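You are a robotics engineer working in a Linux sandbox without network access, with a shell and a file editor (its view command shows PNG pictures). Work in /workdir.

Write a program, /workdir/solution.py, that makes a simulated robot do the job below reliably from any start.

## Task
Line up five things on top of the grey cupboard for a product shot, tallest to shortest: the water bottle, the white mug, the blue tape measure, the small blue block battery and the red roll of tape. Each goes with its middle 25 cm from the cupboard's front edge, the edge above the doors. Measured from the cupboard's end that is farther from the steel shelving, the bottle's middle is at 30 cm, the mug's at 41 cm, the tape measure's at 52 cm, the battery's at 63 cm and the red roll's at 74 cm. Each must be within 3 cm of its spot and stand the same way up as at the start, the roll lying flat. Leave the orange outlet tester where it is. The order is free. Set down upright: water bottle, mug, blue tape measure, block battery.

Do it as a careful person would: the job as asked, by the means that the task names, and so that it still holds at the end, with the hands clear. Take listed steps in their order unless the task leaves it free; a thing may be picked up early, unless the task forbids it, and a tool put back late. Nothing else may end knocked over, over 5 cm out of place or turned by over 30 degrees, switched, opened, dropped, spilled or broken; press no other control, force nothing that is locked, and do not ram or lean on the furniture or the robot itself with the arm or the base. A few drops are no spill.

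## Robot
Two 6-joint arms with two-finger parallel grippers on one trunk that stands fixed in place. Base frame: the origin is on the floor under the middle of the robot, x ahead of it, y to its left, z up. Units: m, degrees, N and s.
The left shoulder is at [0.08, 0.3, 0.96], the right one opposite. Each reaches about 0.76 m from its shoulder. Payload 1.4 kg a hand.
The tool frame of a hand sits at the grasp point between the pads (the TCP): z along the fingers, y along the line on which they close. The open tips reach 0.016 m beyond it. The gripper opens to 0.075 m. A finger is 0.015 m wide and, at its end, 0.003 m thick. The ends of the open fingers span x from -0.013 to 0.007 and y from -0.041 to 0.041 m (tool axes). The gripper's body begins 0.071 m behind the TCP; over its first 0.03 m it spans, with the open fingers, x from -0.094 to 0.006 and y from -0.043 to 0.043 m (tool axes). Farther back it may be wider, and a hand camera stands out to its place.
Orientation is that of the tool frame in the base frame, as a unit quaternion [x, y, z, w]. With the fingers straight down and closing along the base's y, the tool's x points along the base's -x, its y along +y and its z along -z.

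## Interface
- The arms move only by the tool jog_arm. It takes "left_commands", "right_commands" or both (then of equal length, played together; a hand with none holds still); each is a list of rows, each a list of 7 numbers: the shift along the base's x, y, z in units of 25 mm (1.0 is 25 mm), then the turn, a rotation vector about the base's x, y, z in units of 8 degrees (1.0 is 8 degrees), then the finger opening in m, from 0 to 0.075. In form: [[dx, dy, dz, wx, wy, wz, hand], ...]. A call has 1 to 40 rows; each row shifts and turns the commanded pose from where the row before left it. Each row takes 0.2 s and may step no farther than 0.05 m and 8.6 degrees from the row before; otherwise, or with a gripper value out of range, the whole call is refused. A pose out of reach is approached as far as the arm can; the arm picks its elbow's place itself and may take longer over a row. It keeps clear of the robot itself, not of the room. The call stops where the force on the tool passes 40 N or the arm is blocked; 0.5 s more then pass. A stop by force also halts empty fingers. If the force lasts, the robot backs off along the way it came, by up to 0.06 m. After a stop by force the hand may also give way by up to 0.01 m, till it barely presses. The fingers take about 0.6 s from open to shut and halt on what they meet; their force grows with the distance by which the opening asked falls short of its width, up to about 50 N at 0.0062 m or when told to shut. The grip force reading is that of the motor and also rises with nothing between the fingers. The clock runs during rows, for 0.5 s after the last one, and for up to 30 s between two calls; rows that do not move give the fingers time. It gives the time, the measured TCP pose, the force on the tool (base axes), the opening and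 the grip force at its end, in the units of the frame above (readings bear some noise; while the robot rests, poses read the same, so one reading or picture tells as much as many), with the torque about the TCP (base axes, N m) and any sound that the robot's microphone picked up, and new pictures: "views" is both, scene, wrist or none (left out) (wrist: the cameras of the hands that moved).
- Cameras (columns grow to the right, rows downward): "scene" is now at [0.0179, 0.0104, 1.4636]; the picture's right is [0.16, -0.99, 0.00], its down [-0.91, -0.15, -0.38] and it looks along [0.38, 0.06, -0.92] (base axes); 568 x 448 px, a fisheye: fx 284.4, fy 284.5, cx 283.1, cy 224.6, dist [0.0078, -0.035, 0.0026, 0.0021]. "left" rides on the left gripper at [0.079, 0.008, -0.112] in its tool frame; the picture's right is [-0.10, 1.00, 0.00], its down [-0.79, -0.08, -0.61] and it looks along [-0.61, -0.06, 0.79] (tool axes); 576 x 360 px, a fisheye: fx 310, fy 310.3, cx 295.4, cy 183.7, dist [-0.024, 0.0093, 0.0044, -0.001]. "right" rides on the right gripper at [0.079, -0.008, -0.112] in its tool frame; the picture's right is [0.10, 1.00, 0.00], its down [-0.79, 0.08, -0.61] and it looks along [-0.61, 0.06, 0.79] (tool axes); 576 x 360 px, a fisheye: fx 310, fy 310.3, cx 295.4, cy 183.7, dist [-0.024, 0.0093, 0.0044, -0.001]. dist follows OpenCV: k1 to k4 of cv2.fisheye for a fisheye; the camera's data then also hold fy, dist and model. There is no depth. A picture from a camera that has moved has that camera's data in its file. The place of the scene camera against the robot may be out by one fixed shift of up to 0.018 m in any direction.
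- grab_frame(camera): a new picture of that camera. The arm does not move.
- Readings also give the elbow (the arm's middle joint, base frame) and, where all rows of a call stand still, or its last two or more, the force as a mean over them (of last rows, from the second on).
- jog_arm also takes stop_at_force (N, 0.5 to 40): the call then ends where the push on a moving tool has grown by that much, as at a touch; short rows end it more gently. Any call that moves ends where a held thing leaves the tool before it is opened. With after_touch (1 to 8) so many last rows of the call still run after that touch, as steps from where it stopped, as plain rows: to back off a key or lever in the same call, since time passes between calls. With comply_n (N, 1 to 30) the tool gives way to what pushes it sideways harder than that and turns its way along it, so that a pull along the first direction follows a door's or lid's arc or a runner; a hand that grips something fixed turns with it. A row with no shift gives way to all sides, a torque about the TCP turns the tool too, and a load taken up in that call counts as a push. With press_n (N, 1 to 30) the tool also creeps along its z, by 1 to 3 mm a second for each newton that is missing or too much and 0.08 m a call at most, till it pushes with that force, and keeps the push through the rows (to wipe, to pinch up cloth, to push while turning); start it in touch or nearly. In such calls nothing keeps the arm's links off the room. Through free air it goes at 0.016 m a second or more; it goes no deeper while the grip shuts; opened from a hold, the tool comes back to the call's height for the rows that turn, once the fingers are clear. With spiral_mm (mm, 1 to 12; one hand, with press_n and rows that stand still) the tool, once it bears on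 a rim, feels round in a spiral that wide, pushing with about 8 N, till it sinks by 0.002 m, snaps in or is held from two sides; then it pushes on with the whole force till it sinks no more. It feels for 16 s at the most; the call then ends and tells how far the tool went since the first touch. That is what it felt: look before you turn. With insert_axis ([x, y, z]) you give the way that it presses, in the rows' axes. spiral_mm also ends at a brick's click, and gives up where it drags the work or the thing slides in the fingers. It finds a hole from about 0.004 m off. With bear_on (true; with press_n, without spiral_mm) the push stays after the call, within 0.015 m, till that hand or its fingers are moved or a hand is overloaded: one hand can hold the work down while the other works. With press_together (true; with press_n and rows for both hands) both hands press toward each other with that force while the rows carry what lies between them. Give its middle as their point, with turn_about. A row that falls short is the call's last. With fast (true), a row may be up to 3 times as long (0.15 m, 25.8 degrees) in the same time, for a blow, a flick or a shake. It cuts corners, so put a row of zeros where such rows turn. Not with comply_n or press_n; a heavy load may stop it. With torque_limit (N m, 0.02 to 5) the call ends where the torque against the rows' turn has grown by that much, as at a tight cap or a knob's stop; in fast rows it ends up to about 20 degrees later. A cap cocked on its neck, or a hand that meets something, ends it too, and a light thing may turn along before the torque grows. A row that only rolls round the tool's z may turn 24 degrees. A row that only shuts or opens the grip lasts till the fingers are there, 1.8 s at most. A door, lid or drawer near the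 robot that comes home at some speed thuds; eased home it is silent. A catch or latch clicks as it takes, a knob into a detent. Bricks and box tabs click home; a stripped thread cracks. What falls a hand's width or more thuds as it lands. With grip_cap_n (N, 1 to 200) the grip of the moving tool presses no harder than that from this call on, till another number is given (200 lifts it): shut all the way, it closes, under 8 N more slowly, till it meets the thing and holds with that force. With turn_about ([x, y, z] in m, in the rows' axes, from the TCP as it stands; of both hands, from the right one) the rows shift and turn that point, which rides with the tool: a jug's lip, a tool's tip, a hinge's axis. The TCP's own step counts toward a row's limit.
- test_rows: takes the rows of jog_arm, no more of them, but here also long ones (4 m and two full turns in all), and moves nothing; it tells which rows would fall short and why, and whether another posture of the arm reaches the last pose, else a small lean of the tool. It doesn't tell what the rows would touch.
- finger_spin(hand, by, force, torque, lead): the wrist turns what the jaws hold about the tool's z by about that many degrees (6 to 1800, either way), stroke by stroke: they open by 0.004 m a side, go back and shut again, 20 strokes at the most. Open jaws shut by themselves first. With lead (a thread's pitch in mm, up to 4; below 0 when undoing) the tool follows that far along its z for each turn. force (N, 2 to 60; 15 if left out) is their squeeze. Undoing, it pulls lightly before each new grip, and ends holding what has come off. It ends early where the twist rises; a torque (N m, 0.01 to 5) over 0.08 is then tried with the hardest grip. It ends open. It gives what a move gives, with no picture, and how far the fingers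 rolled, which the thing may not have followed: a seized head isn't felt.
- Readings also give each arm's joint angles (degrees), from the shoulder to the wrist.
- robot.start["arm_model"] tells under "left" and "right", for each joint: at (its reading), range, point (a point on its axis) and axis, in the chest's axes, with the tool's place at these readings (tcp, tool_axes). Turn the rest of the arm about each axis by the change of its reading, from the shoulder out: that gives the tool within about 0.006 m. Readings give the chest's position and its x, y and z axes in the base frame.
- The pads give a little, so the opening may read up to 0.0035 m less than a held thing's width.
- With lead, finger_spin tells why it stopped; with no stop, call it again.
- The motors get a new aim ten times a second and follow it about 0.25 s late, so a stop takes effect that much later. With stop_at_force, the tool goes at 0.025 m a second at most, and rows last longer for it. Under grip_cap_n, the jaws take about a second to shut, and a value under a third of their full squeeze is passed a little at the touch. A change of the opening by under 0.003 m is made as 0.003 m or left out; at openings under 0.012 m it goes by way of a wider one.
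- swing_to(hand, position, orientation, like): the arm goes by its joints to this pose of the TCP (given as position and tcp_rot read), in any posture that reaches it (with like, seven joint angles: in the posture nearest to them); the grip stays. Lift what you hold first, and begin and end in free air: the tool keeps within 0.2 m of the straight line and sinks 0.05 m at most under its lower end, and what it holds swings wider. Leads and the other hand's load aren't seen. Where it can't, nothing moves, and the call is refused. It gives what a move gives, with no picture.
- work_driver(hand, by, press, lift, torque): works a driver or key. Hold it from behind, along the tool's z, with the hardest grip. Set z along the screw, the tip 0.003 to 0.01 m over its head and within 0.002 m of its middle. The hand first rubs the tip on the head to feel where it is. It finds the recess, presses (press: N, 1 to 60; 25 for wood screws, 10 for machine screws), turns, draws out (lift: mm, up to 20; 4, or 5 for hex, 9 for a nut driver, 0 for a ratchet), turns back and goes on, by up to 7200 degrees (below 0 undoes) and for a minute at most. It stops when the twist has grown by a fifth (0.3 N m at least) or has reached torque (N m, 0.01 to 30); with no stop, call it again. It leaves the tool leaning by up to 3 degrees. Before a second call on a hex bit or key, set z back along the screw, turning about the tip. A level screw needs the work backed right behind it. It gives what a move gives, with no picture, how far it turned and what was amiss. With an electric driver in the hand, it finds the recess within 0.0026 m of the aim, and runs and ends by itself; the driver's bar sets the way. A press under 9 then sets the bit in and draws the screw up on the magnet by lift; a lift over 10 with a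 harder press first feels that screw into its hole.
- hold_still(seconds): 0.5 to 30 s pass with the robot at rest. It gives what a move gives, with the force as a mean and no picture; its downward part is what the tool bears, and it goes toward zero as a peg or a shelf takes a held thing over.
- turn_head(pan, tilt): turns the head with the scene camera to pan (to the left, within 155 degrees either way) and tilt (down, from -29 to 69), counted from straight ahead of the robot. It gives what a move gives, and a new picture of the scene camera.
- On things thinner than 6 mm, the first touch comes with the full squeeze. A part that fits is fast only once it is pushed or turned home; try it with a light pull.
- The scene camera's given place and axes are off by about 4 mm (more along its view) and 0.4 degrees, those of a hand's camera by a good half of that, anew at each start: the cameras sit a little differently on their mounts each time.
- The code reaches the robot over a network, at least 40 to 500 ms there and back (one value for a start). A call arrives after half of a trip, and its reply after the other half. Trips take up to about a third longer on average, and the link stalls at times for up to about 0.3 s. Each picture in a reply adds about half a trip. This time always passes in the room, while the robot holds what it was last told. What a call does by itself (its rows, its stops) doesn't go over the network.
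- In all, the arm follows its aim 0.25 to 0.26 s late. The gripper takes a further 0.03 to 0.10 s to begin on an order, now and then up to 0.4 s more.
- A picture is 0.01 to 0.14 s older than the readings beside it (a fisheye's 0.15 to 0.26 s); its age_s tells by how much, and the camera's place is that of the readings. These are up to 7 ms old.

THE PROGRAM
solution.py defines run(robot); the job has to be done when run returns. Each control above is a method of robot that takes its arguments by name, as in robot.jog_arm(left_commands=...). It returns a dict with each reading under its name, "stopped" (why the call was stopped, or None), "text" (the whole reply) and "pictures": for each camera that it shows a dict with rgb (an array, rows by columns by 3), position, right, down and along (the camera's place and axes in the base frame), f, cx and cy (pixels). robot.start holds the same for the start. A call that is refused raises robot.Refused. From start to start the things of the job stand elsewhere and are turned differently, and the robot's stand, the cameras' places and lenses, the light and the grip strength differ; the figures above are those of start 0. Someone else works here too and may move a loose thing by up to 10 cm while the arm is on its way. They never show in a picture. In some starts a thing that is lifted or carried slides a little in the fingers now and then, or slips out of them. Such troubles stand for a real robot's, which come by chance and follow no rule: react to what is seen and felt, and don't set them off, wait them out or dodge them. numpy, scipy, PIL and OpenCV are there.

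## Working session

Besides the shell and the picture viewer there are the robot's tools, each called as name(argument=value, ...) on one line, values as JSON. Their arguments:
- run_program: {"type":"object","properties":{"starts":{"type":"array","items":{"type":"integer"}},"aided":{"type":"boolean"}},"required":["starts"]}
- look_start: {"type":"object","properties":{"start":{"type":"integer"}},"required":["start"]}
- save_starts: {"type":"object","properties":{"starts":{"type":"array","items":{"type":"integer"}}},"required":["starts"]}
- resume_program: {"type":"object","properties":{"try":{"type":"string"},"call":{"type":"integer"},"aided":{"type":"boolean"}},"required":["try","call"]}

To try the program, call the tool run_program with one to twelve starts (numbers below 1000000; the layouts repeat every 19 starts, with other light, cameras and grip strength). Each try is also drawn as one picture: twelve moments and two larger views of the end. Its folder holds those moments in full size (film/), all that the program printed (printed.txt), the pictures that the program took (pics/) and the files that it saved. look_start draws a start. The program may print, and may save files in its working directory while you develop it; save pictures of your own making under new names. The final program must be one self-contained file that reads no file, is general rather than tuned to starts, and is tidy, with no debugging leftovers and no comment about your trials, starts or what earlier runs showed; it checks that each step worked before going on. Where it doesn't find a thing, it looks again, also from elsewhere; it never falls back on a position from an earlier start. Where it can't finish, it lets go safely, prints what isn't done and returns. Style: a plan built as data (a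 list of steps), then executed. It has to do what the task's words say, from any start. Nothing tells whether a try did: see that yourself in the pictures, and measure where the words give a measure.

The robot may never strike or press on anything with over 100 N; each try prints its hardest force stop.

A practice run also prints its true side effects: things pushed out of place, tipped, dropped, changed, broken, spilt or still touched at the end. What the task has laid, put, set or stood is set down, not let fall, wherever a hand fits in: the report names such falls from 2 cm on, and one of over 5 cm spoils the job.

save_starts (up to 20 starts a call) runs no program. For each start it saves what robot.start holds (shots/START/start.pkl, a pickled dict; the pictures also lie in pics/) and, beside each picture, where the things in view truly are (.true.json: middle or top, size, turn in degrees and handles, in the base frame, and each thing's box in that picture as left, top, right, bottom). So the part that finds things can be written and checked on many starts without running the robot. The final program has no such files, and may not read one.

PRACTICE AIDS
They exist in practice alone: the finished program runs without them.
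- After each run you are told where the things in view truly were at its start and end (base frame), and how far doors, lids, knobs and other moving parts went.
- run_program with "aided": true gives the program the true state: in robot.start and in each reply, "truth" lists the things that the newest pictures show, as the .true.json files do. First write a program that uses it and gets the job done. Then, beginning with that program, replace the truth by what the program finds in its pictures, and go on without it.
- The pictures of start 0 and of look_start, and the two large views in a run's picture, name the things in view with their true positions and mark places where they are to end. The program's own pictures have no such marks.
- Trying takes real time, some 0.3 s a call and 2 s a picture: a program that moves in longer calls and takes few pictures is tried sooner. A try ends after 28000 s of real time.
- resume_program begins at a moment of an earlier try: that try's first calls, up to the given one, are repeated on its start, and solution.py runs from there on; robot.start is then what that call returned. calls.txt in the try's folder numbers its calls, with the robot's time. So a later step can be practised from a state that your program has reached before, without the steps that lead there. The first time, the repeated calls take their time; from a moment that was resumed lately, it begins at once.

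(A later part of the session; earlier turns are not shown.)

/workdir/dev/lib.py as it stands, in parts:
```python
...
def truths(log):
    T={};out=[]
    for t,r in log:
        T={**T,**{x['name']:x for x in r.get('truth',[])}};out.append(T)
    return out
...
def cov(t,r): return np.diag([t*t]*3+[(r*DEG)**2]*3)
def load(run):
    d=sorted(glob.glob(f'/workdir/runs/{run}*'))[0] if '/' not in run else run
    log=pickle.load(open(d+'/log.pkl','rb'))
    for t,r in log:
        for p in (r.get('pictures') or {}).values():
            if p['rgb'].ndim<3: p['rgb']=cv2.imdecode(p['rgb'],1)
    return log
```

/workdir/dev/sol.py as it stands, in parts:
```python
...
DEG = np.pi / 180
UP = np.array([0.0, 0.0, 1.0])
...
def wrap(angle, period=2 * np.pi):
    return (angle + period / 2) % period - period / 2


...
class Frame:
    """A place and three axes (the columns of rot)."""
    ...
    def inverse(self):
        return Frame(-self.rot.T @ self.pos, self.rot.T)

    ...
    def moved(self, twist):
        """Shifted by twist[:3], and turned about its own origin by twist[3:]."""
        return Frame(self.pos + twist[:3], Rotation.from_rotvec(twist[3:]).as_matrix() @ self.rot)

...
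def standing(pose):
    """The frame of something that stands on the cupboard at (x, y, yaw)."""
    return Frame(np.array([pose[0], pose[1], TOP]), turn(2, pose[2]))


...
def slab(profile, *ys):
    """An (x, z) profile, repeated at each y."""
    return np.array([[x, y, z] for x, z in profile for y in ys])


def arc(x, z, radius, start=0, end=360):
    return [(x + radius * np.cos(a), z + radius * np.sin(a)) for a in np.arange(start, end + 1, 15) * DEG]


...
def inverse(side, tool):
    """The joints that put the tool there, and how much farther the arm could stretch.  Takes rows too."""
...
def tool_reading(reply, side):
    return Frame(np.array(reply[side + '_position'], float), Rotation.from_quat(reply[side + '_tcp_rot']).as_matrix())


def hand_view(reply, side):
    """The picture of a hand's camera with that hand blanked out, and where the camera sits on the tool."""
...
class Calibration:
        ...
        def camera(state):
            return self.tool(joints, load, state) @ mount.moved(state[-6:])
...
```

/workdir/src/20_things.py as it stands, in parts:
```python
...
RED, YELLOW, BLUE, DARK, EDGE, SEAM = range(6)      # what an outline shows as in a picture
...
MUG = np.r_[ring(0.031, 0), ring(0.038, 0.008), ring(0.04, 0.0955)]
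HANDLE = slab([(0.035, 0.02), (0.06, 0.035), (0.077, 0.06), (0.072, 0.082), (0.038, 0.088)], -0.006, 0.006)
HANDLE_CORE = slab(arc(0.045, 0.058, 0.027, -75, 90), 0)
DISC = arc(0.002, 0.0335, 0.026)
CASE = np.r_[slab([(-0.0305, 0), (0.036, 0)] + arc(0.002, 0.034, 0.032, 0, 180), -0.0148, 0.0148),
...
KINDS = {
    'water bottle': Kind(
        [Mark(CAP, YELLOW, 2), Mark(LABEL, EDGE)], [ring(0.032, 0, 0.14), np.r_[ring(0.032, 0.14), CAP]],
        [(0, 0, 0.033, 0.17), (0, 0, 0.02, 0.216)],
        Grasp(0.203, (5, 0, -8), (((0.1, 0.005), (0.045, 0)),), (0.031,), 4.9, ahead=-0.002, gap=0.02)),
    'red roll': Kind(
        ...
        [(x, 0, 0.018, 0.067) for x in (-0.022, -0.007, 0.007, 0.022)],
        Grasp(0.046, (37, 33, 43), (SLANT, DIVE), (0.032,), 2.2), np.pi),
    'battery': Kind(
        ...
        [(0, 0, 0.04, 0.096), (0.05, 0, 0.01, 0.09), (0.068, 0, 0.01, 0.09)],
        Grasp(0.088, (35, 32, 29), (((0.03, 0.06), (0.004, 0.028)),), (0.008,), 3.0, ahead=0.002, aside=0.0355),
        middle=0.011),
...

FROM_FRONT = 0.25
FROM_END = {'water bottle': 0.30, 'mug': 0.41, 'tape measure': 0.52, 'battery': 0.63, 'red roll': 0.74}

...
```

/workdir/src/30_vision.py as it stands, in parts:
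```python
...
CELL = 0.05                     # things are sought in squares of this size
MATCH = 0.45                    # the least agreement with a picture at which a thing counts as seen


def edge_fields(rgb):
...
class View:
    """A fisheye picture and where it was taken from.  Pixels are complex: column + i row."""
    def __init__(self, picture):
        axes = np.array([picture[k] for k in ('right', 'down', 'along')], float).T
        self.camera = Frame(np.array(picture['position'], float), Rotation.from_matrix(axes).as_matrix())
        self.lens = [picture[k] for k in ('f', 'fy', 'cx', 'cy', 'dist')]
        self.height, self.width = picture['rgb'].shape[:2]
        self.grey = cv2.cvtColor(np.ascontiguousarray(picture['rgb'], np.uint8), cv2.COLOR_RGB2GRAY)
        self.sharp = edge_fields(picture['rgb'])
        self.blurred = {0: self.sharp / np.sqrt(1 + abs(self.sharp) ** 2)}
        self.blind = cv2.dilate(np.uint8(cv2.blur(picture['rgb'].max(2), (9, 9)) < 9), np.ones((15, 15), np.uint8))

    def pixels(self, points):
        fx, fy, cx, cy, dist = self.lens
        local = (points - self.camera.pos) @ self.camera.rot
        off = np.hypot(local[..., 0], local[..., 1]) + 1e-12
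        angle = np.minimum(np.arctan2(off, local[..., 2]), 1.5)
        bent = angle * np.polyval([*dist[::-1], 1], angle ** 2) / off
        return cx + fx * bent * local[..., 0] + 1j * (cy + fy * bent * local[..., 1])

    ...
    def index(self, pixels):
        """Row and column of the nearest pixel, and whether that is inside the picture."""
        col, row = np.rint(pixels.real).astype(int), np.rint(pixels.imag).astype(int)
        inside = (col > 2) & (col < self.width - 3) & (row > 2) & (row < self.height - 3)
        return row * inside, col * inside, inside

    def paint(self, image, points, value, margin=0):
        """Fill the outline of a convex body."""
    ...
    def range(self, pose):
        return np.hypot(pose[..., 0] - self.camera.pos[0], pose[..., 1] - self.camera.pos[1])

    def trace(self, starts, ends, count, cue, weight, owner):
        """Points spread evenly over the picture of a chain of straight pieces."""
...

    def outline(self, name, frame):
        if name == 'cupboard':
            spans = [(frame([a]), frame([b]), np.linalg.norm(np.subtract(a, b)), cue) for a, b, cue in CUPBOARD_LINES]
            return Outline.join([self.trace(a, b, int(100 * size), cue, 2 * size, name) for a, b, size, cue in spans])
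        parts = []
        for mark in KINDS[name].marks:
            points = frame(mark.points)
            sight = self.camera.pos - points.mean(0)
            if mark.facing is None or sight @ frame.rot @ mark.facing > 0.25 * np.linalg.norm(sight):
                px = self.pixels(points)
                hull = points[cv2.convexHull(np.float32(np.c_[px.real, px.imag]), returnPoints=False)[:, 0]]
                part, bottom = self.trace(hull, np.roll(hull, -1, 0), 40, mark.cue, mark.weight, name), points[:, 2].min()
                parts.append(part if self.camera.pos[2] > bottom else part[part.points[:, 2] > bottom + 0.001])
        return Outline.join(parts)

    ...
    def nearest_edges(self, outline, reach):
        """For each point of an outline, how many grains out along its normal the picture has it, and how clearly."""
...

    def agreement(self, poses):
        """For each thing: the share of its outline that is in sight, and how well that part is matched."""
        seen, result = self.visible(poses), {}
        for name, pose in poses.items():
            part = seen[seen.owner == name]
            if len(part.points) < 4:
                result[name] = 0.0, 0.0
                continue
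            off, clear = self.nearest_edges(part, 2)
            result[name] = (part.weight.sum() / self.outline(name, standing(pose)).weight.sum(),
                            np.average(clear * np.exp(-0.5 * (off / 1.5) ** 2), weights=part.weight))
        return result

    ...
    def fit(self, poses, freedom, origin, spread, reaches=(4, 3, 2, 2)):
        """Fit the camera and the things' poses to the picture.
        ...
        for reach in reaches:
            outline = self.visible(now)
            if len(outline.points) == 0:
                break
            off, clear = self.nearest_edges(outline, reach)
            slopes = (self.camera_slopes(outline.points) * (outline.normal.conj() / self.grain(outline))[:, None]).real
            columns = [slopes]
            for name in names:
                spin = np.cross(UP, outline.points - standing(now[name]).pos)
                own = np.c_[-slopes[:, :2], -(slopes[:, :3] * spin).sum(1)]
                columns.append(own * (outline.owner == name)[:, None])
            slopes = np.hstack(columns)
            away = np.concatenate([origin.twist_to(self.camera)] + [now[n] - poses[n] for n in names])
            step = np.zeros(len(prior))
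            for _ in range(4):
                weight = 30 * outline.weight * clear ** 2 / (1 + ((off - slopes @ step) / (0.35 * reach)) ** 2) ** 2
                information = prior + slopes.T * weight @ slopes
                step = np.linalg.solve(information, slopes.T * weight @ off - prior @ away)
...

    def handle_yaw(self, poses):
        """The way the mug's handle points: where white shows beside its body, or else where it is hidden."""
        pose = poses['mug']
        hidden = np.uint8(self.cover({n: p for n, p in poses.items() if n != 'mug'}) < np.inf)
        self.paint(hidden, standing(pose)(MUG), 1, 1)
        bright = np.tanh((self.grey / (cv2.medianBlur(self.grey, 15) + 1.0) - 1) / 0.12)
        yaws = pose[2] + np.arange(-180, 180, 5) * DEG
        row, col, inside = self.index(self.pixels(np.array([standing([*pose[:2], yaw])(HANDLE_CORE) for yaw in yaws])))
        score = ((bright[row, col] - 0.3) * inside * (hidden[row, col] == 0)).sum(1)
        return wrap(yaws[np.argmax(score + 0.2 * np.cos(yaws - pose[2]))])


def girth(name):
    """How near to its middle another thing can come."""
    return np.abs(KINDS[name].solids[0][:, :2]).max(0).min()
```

View /workdir/pics/z.png

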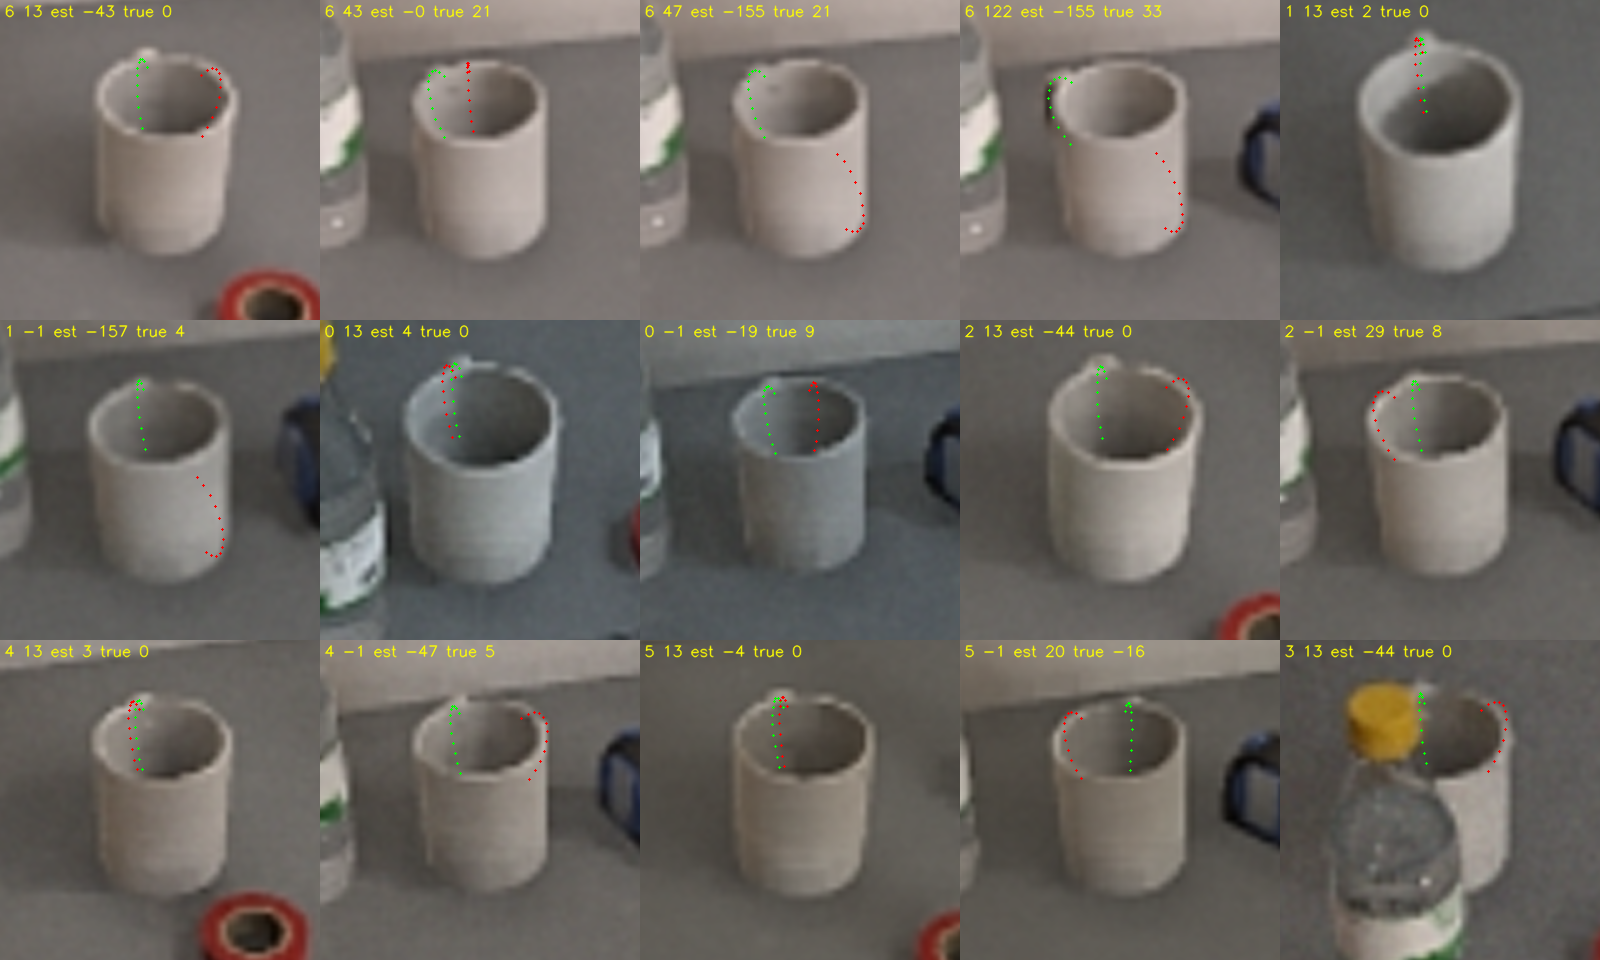

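```bash
cd /workdir; python3 - <<'E'
def sub(p,*pairs):
    s=open(p).read()
    for a,b in pairs:
        assert s.count(a)==1,(p,a,s.count(a))
        s=s.replace(a,b)
    open(p,'w').write(s)
s=open('src/30_vision.py').read()
old=s[s.index('    def handle_yaw'):s.index('def girth')]
sub('src/30_vision.py',(old,'''    def handle_votes(self, poses):
        """For each of HANDLE_YAWS: how much the picture speaks for the mug's handle pointing that way."""
        place, votes = poses['mug'][:2], []
        cover = self.cover({n: p for n, p in poses.items() if n != 'mug'})
        body = np.full_like(cover, np.inf)
        self.paint(body, standing(poses['mug'])(MUG), float(self.range(place)), 2)
        cover = np.minimum(cover, body)
        for yaw in HANDLE_YAWS:
            outline = self.silhouette(standing([*place, yaw])(HANDLE), EDGE, 1, 'mug')
            row, col, inside = self.index(self.pixels(outline.points))
            part = outline[inside & (cover[row, col] > self.range(outline.points))
                           & (np.linalg.norm(outline.points[:, :2] - place, axis=1) > 0.048)]
            votes.append((self.matches(part) - 0.4) @ part.weight)
        return np.array(votes)


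'''),
('''            if mark.facing is None or sight @ frame.rot @ mark.facing > 0.25 * np.linalg.norm(sight):
                px = self.pixels(points)
                hull = points[cv2.convexHull(np.float32(np.c_[px.real, px.imag]), returnPoints=False)[:, 0]]
                part, bottom = self.trace(hull, np.roll(hull, -1, 0), 40, mark.cue, mark.weight, name), points[:, 2].min()
''','''            if mark.facing is None or sight @ frame.rot @ mark.facing > 0.25 * np.linalg.norm(sight):
                part, bottom = self.silhouette(points, mark.cue, mark.weight, name), points[:, 2].min()
'''),
('''    def outline(self, name, frame):
''','''    def silhouette(self, points, cue, weight, owner):
        px = self.pixels(points)
        hull = points[cv2.convexHull(np.float32(np.c_[px.real, px.imag]), returnPoints=False)[:, 0]]
        return self.trace(hull, np.roll(hull, -1, 0), 40, cue, weight, owner)

    def outline(self, name, frame):
'''),
('''    def agreement(self, poses):
''','''    def matches(self, outline):
        """From 0 to 1: how well the picture bears out each point of an outline."""
        if len(outline.points) == 0:
            return np.zeros(0)
        off, clear = self.nearest_edges(outline, 2)
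        return clear * np.exp(-0.5 * (off / 1.5) ** 2)

    def agreement(self, poses):
'''),
('''            off, clear = self.nearest_edges(part, 2)
''',''),
("np.average(clear * np.exp(-0.5 * (off / 1.5) ** 2), weights=part.weight))","np.average(self.matches(part), weights=part.weight))"),
("                spin = np.cross(UP, outline.points - standing(now[name]).pos)\n","                spin = np.cross(UP, outline.points - standing(now[name]).pos) * (name not in ROUND)\n"),
("MATCH = 0.45                    # the least agreement with a picture at which a thing counts as seen\n","MATCH = 0.45                    # the least agreement with a picture at which a thing counts as seen\nHANDLE_YAWS = np.arange(-180, 180, 5) * DEG\n"))
sub('src/20_things.py',("HANDLE_CORE = slab(arc(0.045, 0.058, 0.027, -75, 90), 0)\n",""),
("\nFROM_FRONT =","ROUND = {name for name, kind in KINDS.items() if not kind.period}\n\nFROM_FRONT ="),
("4.9, ahead","4.25, ahead"),("(0.032,), 2.2)","(0.032,), 2.4)"),("(0.008,), 3.0,","(0.008,), 2.55,"))
E
cd dev; cat > hv.py <<'E'
from lib import *
out=[]
for run in sys.argv[1:]:
    log=load(run); T=truths(log); rows=[]
    for i,(t,r) in enumerate(log[:int(os.environ.get('N',14))]):
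        if 'map' in r:
            v=View(r['pictures']['scene']); P=r['map']; v.camera=v.camera.moved(r['head']); v.fit({'cupboard':P['cupboard']},{},v.camera,cov(.002,.2))
        elif 'fit' in r:
            v,_=hand_view(r,r['dev']['side']); v.camera=Frame(*r['fit']['camera']); P=r['fit']['poses']
        else: continue
        if 'mug' in P: rows.append(v.handle_votes(P))
    rows=np.array(rows); S=rows.sum(0); print(run,'best %.0f'%(HANDLE_YAWS[S.argmax()]/DEG),'%.2f'%S.max(),'other %.2f'%S[abs(wrap(HANDLE_YAWS-HANDLE_YAWS[S.argmax()]))>.6].max(), 'single',(HANDLE_YAWS[rows.argmax(1)]/DEG).round(),rows.max(1).round(2))
    a=np.r_[rows,[S/3],[S*0-1]]; out.append(np.dstack([np.clip(-a*800,0,255),np.clip(a*800,0,255),a*0]).astype(np.uint8))
cv2.imwrite('/workdir/pics/z.png',cv2.resize(np.vstack(out),None,fx=10,fy=8,interpolation=cv2.INTER_NEAREST)[...,::-1])
E
python3 hv.py 006_start1 007_start0 007_start2 007_start3 007_start4 007_start5 007_start6 008
```

```text
006_start1 best 0 0.17 other -0.22 single [ 160.    5.   -5.   70.    0. -170. -105.  160.] [0.07 0.06 0.05 0.18 0.03 0.04 0.08 0.14]
007_start0 best -5 0.18 other -0.04 single [ 165.  150. -120.   70.  140. -145.    5.  165.] [0.1  0.06 0.02 0.17 0.   0.03 0.08 0.1 ]
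007_start2 best -5 0.31 other -0.17 single [ 160.  -95.   -5.   75. -135.  175. -160.  160.] [0.14 0.08 0.1  0.17 0.06 0.07 0.06 0.12]
007_start3 best 0 0.23 other 0.10 single [-165.  140.    0.   80. -175. -140. -160. -165.] [0.12 0.04 0.04 0.2  0.08 0.05 0.07 0.1 ]
007_start4 best -5 0.24 other -0.26 single [-170.  155.  110.   80. -175. -150. -165. -170.] [0.17 0.03 0.09 0.2  0.03 0.05 0.04 0.14]
007_start5 best 0 0.18 other 0.14 single [-170. -130.  105.   80.  175.  170. -170. -170.] [0.12 0.08 0.1  0.18 0.07 0.01 0.01 0.12]
007_start6 best -5 0.21 other -0.21 single [-170.  155.  110.   90. -140.  175. -165. -170.] [0.15 0.06 0.07 0.13 0.06 0.04 0.01 0.16]
008 best 0 0.21 other 0.04 single [-165.  140.    0.   80. -175. -180. -160. -180.] [0.1  0.02 0.07 0.21 0.06 0.03 0.05 0.  ]
```

View /workdir/pics/z.png

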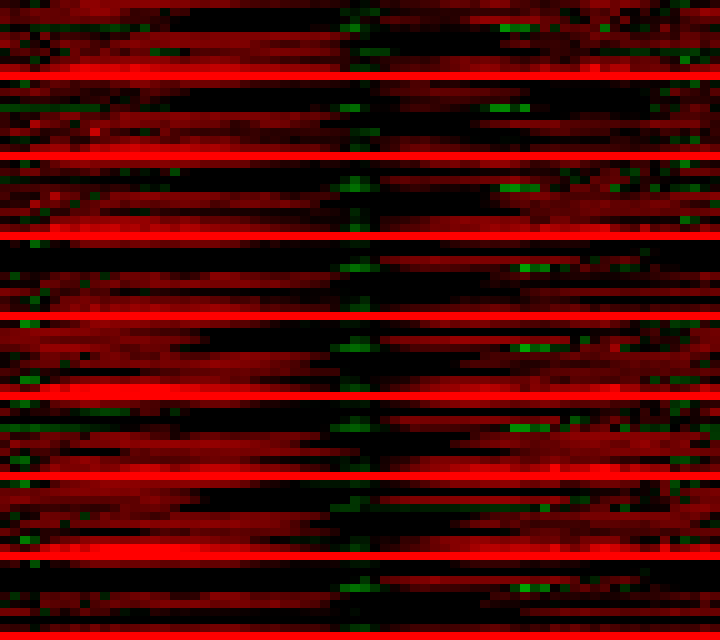

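```bash
cd /workdir; cat > dev/ed.py <<'E'
def sub(p,*pairs):
    p='/workdir/'+p; s=open(p).read()
    for a,b in pairs:
        assert s.count(a)==1,(p,a,s.count(a))
        s=s.replace(a,b)
    open(p,'w').write(s)
def between(p,a,b):
    s=open('/workdir/'+p).read(); i=s.index(a); return s[i:s.index(b,i)] if b else s[i:]
E
cd dev; python3 - <<'E'
from ed import *
sub('src/30_vision.py',(between('src/30_vision.py',"        body = np.full_like","        for yaw in HANDLE_YAWS"),'''        body = np.zeros_like(self.blind)
        self.paint(body, standing(poses['mug'])(MUG), 1)
        cover[body > 0] = np.minimum(cover[body > 0], self.range(place))
        cover[cv2.morphologyEx(body, cv2.MORPH_GRADIENT, np.ones((7, 7), np.uint8)) > 0] = 0    # the body's own edge
'''),("        self.grey = cv2.cvtColor(np.ascontiguousarray(picture['rgb'], np.uint8), cv2.COLOR_RGB2GRAY)\n",""))
E
python3 hv.py 006_start1 007_start0 007_start2 007_start3 007_start4 007_start5 007_start6 008 005_start7 005_start8 2>&1 | tail -12
```

```text
007_start0 best -5 0.18 other -0.05 single [ 165.  140. -120.   70.  140.  -20.    5.  165.] [0.05 0.01 0.02 0.17 0.   0.   0.07 0.06]
007_start2 best -5 0.26 other -0.14 single [160. -95.  -5.  75. -10. 175.  -5. 160.] [0.09 0.1  0.09 0.16 0.   0.05 0.03 0.1 ]
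007_start3 best -5 0.15 other -0.10 single [-180.  140.    0.   80.   -5.  120.  -10.   -5.] [0.   0.04 0.04 0.16 0.   0.   0.   0.03]
007_start4 best -5 0.14 other -0.24 single [ 165.  150.    0.   80. -175.  170. -165.  165.] [0.07 0.02 0.04 0.19 0.03 0.05 0.03 0.05]
007_start5 best -5 0.17 other -0.16 single [ 160. -130.   -5.   75.  -20.  170. -145.  160.] [0.06 0.09 0.07 0.15 0.   0.01 0.   0.06]
007_start6 best -5 0.07 other -0.26 single [ 155.  145.  105.   90. -175.  175. -165.  160.] [0.07 0.01 0.04 0.1  0.05 0.04 0.02 0.08]
008 best -5 0.16 other -0.04 single [  -5.  140.    0.   80. -165.   95.   -5. -180.] [0.04 0.02 0.06 0.18 0.01 0.01 0.01 0.  ]
Traceback (most recent call last):
  File "/workdir/dev/hv.py", line 12, in <module>
    rows=np.array(rows); S=rows.sum(0); print(run,'best %.0f'%(HANDLE_YAWS[S.argmax()]/DEG),'%.2f'%S.max(),'other %.2f'%S[abs(wrap(HANDLE_YAWS-HANDLE_YAWS[S.argmax()]))>.6].max(), 'single',(HANDLE_YAWS[rows.argmax(1)]/DEG).round(),rows.max(1).round(2))
                                                                                                                        ~^^^^^^^^^^^^^^^^^^^^^^^^^^^^^^^^^^^^^^^^^^^^^^^^^^^
IndexError: invalid index to scalar variable.
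```

```bash
cd /workdir/dev; python3 - <<'E'
from lib import *
for run,ids in [('007_start5',[14,16,19,20,21,22,23,24,25,26,27,29,31,43,45,47,48,49,50,51,52,53,55,57]),('007_start3',[26,28,29,30,31,32,33,44,47,48,49,50,51,63])]:
    log=load(run)
    for i in ids:
        t,r=log[i]
        if 'dev' in r:
            d=r['dev']; s=d['side']; m=tool_reading(r,s); c=Frame(*d['command'])
            print(run[-1],i,t[:8],s[0],'lag',((inverse(s,c)[0]-inverse(s,m)[0])/DEG).round(1),'head',d['heading'].round().astype(int),'bias',(d['lag'][:6]/DEG).round(1),'z %.0f'%(m.pos[2]*1e3))
        else: print(run[-1],i,t,r['stopped'], np.round(np.array(r['left_position'])*1e3),np.round(np.array(r['right_position'])*1e3))
print(log[28][1]['text'])
E
```

```text
5 14 approach l lag [ 0.2  0.9 -0.8  0.3  0.3  0. ] head [ 1  1 -1  1  1  1] bias [-0.   0.   0.1 -0.  -0.1 -0.1] z 1101
5 16 approach l lag [ 0.3  0.6 -0.2  0.2  0.4 -0. ] head [ 1  1 -1  1  1  1] bias [-0.1  0.3 -0.1 -0.1 -0.2 -0.1] z 1096
5 19 take l lag [ 0.3 -0.5 -0.5 -0.5  0.3 -0. ] head [ 1 -1 -1 -1  1  0] bias [ 0.2  0.  -0.1 -0.2  0.3 -0.1] z 1090
5 20 take stopped in row 11 (left hand): the arm was blocked; the commanded pose is now the measured one [ 647.   84. 1091.] [ 230. -443. 1061.]
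5 21 let_go stopped in row 5 (left hand): the arm was blocked; the commanded pose is now the measured one [ 649.   85. 1091.] [ 231. -443. 1061.]
5 22 let_go l lag [ 0.2 -2.5  0.1 -2.5  0.2 -0.1] head [ 0 -1 -1  1 -1  1] bias [ 0.2  0.  -0.1 -0.2  0.3 -0.1] z 1130
5 23 let_go l lag [ 0.1 -0.3  0.2  0.4  0.2  0.1] head [ 0  0  1 -1  1  1] bias [ 0.2  0.  -0.1 -0.2  0.3 -0.1] z 1091
5 24 let_go l lag [ 0.1  0.  -0.2  0.1  0.2 -0.2] head [0 0 0 0 0 0] bias [ 0.2  0.  -0.1 -0.2  0.3 -0.1] z 1091
5 25 let_go l lag [ 0.1  0.   0.2  3.5  0.3 -0.3] head [0 0 0 0 0 0] bias [ 0.2  0.  -0.1 -0.2  0.3 -0.1] z 1109
5 26 withdraw l lag [-0.2 -0.7  1.4  3.4  0.  -0.1] head [-1 -1  1 -1 -1  0] bias [ 0.2  0.  -0.1 -0.2  0.3 -0.1] z 1137
5 27 withdraw l lag [ 0.3  1.8  2.4  0.9 -0.1  1. ] head [ 1  1 -1  1  1  1] bias [ 0.1 -0.1  0.4  1.9  0.3 -0.1] z 1081
5 29 approach l lag [ 0.1  1.5 -0.3  3.8  0.6  0. ] head [ 1  1 -1  0  1  1] bias [ 0.1  0.7  1.7  1.3 -0.   0.4] z 1098
5 31 approach l lag [ 0.1  1.2 -0.   4.5  0.4  0. ] head [ 1  1 -1  1  1 -1] bias [-0.2  0.7  0.6  3.6  0.1 -0. ] z 1096
5 43 approach r lag [-0.2  0.1 -0.1  0.4  0.1  0. ] head [-1  1 -1  0 -1 -1] bias [-0.2  0.   0.1 -0.1 -0.2 -0.2] z 1038
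5 45 approach r lag [-0.2  0.4  0.8 -0.5  0.2  0.3] head [-1  1  1 -1  0  1] bias [-0.1  0.   0.3  0.1  0.1  0.1] z 977
5 47 take r lag [ 0.  -2.  -0.9 -3.4  0.3  0.6] head [ 1 -1 -1  1  1  1] bias [-0.1  0.1  0.2  0.1  0.1  0.1] z 990
5 48 take r lag [ 0.1 -2.4  0.3 -4.1  0.5  0.7] head [ 1 -1  1 -1  1  0] bias [-0.1 -0.1  0.3  0.   0.2  0. ] z 991
5 49 bring stopped in row 7 (right hand): the held thing left the tool; the commanded pose is now the measured one [ 230.  422. 1071.] [ 703. -173. 1036.]
5 50 let_go r lag [-0.2 -0.3  0.5 -0.3  0.1  0. ] head [0 0 0 0 0 0] bias [-0.1 -0.2  0.4  0.1  0.4  0.1] z 1035
5 51 let_go r lag [-0.  -0.3  0.5 -0.2  0.  -0.1] head [0 0 0 0 0 0] bias [-0.1 -0.2  0.4  0.1  0.4  0.1] z 1034
5 52 withdraw r lag [ 0.2 -1.2  0.8  0.   0.2 -0.1] head [ 1 -1  1  1  1  0] bias [-0.1 -0.2  0.4  0.1  0.4  0.1] z 1084
5 53 withdraw r lag [ 0.1  0.3 -0.8  0.3 -0.   0.2] head [-1  1 -1  1 -1 -1] bias [-0.  -0.6  0.3 -0.3  0.2  0. ] z 1059
5 55 approach r lag [-0.2  0.7 -1.   0.8 -0.4 -0.3] head [-1  1 -1  1 -1 -1] bias [ 0.2 -0.4  0.  -0.2  0.2  0.2] z 1043
5 57 approach r lag [ 0.2  0.6  0.6 -0.7  0.5 -0. ] head [ 1  1  1 -1  1  0] bias [ 0.   0.1 -0.2  0.2  0.1 -0. ] z 977
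3 26 approach l lag [ 0.1  0.6 -0.7  0.7  0.1 -0. ] head [ 1  1 -1  1  1 -1] bias [-0.1 -0.1  0.1 -0.1 -0.2  0. ] z 1104
3 28 take stopped in row 11 (left hand): the arm was blocked; the commanded pose is now the measured one [ 514.  -66. 1103.] [ 248. -432. 1048.]
3 29 let_go l lag [ 0.  -2.1 -0.7 -4.   0.1 -0. ] head [ 1 -1  1 -1  1  1] bias [-0.1  0.1 -0.1  0.1 -0.2  0.1] z 1123
3 30 let_go l lag [-0.   0.3  0.4  1.1  0.   0.1] head [ 0  1  1 -1  1 -1] bias [-0.1  0.1 -0.1  0.1 -0.2  0.1] z 1103
3 31 let_go l lag [-0.1  0.1 -0.1  0.2 -0.1  0.1] head [0 0 0 0 0 0] bias [-0.1  0.1 -0.1  0.1 -0.2  0.1] z 1103
3 32 let_go l lag [-0.   0.   0.1  2.2  0.3  0. ] head [0 0 0 0 0 0] bias [-0.1  0.1 -0.1  0.1 -0.2  0.1] z 1112
3 33 withdraw l lag [-0.6 -0.2  0.9  2.8 -0.6 -0.1] head [-1 -1  1  1 -1  0] bias [-0.1  0.1 -0.1  0.1 -0.2  0.1] z 1133
3 44 approach l lag [-0.2 -0.4  0.5  3.2 -0.2 -0.2] head [ 0 -1  1  1  0  0] bias [-0.4  0.4  0.8  2.4 -0.3 -0. ] z 1095
3 47 take stopped in row 11 (left hand): the arm was blocked; the commanded pose is now the measured one [ 510.  -65. 1104.] [ 248. -432. 1048.]
3 48 let_go l lag [ 0.  -1.4 -0.6 -3.2  0.  -0. ] head [ 1  0  1 -1  1  1] bias [-0.4  0.2  0.2  2.9 -0.3  0.1] z 1110
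3 49 let_go l lag [0.  0.8 0.8 3.5 0.  0.1] head [ 1  1  1 -1  1  0] bias [-0.4  0.2  0.2  2.9 -0.3  0.1] z 1102
3 50 let_go l lag [-0.2  0.3  0.3  2.9  0.  -0.2] head [0 0 0 0 0 0] bias [-0.4  0.2  0.2  2.9 -0.3  0.1] z 1103
3 51 let_go l lag [-0.1  0.2  0.3  3.1 -0.  -0.3] head [0 0 0 0 0 0] bias [-0.4  0.2  0.2  2.9 -0.3  0.1] z 1104
3 63 approach l lag [-0.3  1.2 -0.4  3.4 -0.2 -0.2] head [-1  1 -1  1  0  0] bias [-0.2  0.4  0.4  2.5 -0.2 -0.1] z 1103
clock: 94.5
left_position: [0.514, -0.0655, 1.1034]
left_tcp_rot: [0.212, 0.697, -0.226, 0.647]
left_ft_force: [-0.6, 1.0, -1.2]
left_wrist_torque: [0.06, 0.09, 0.04]
left_gripper_width: 0.0304
left_grip_force: 57.0
left_joint angles: [39.7, 17.3, 0.0, 97.8, -21.7, 93.5, 2.6]
left_elbow: [0.136, 0.2369, 1.2119]
right_position: [0.2484, -0.4323, 1.0484]
right_tcp_rot: [0.289, 0.882, -0.098, 0.359]
right_ft_force: [-0.2, 0.1, -0.1]
right_wrist_torque: [0.0, -0.02, 0.03]
right_gripper_width: 0.0749
right_grip_force: 0.0
right_joint angles: [-36.9, -37.7, 0.0, 122.0, 52.1, 87.6, 0.3]
right_elbow: [-0.053, -0.215, 1.1691]
left joints allow a turn about the tool's z of: [120.0, -110.0]
chest position: [0.0001, -0.0001, 0.9599]
chest axes: [[1.0, 0.0, 0.0], [0.0, 1.0, 0.0], [0.0, 0.0, 1.0]]
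head pan, tilt: [-12.3, 45.1]
stops so far: 1
stopped in row 11 (left hand): the arm was blocked; the commanded pose is now the measured one
```

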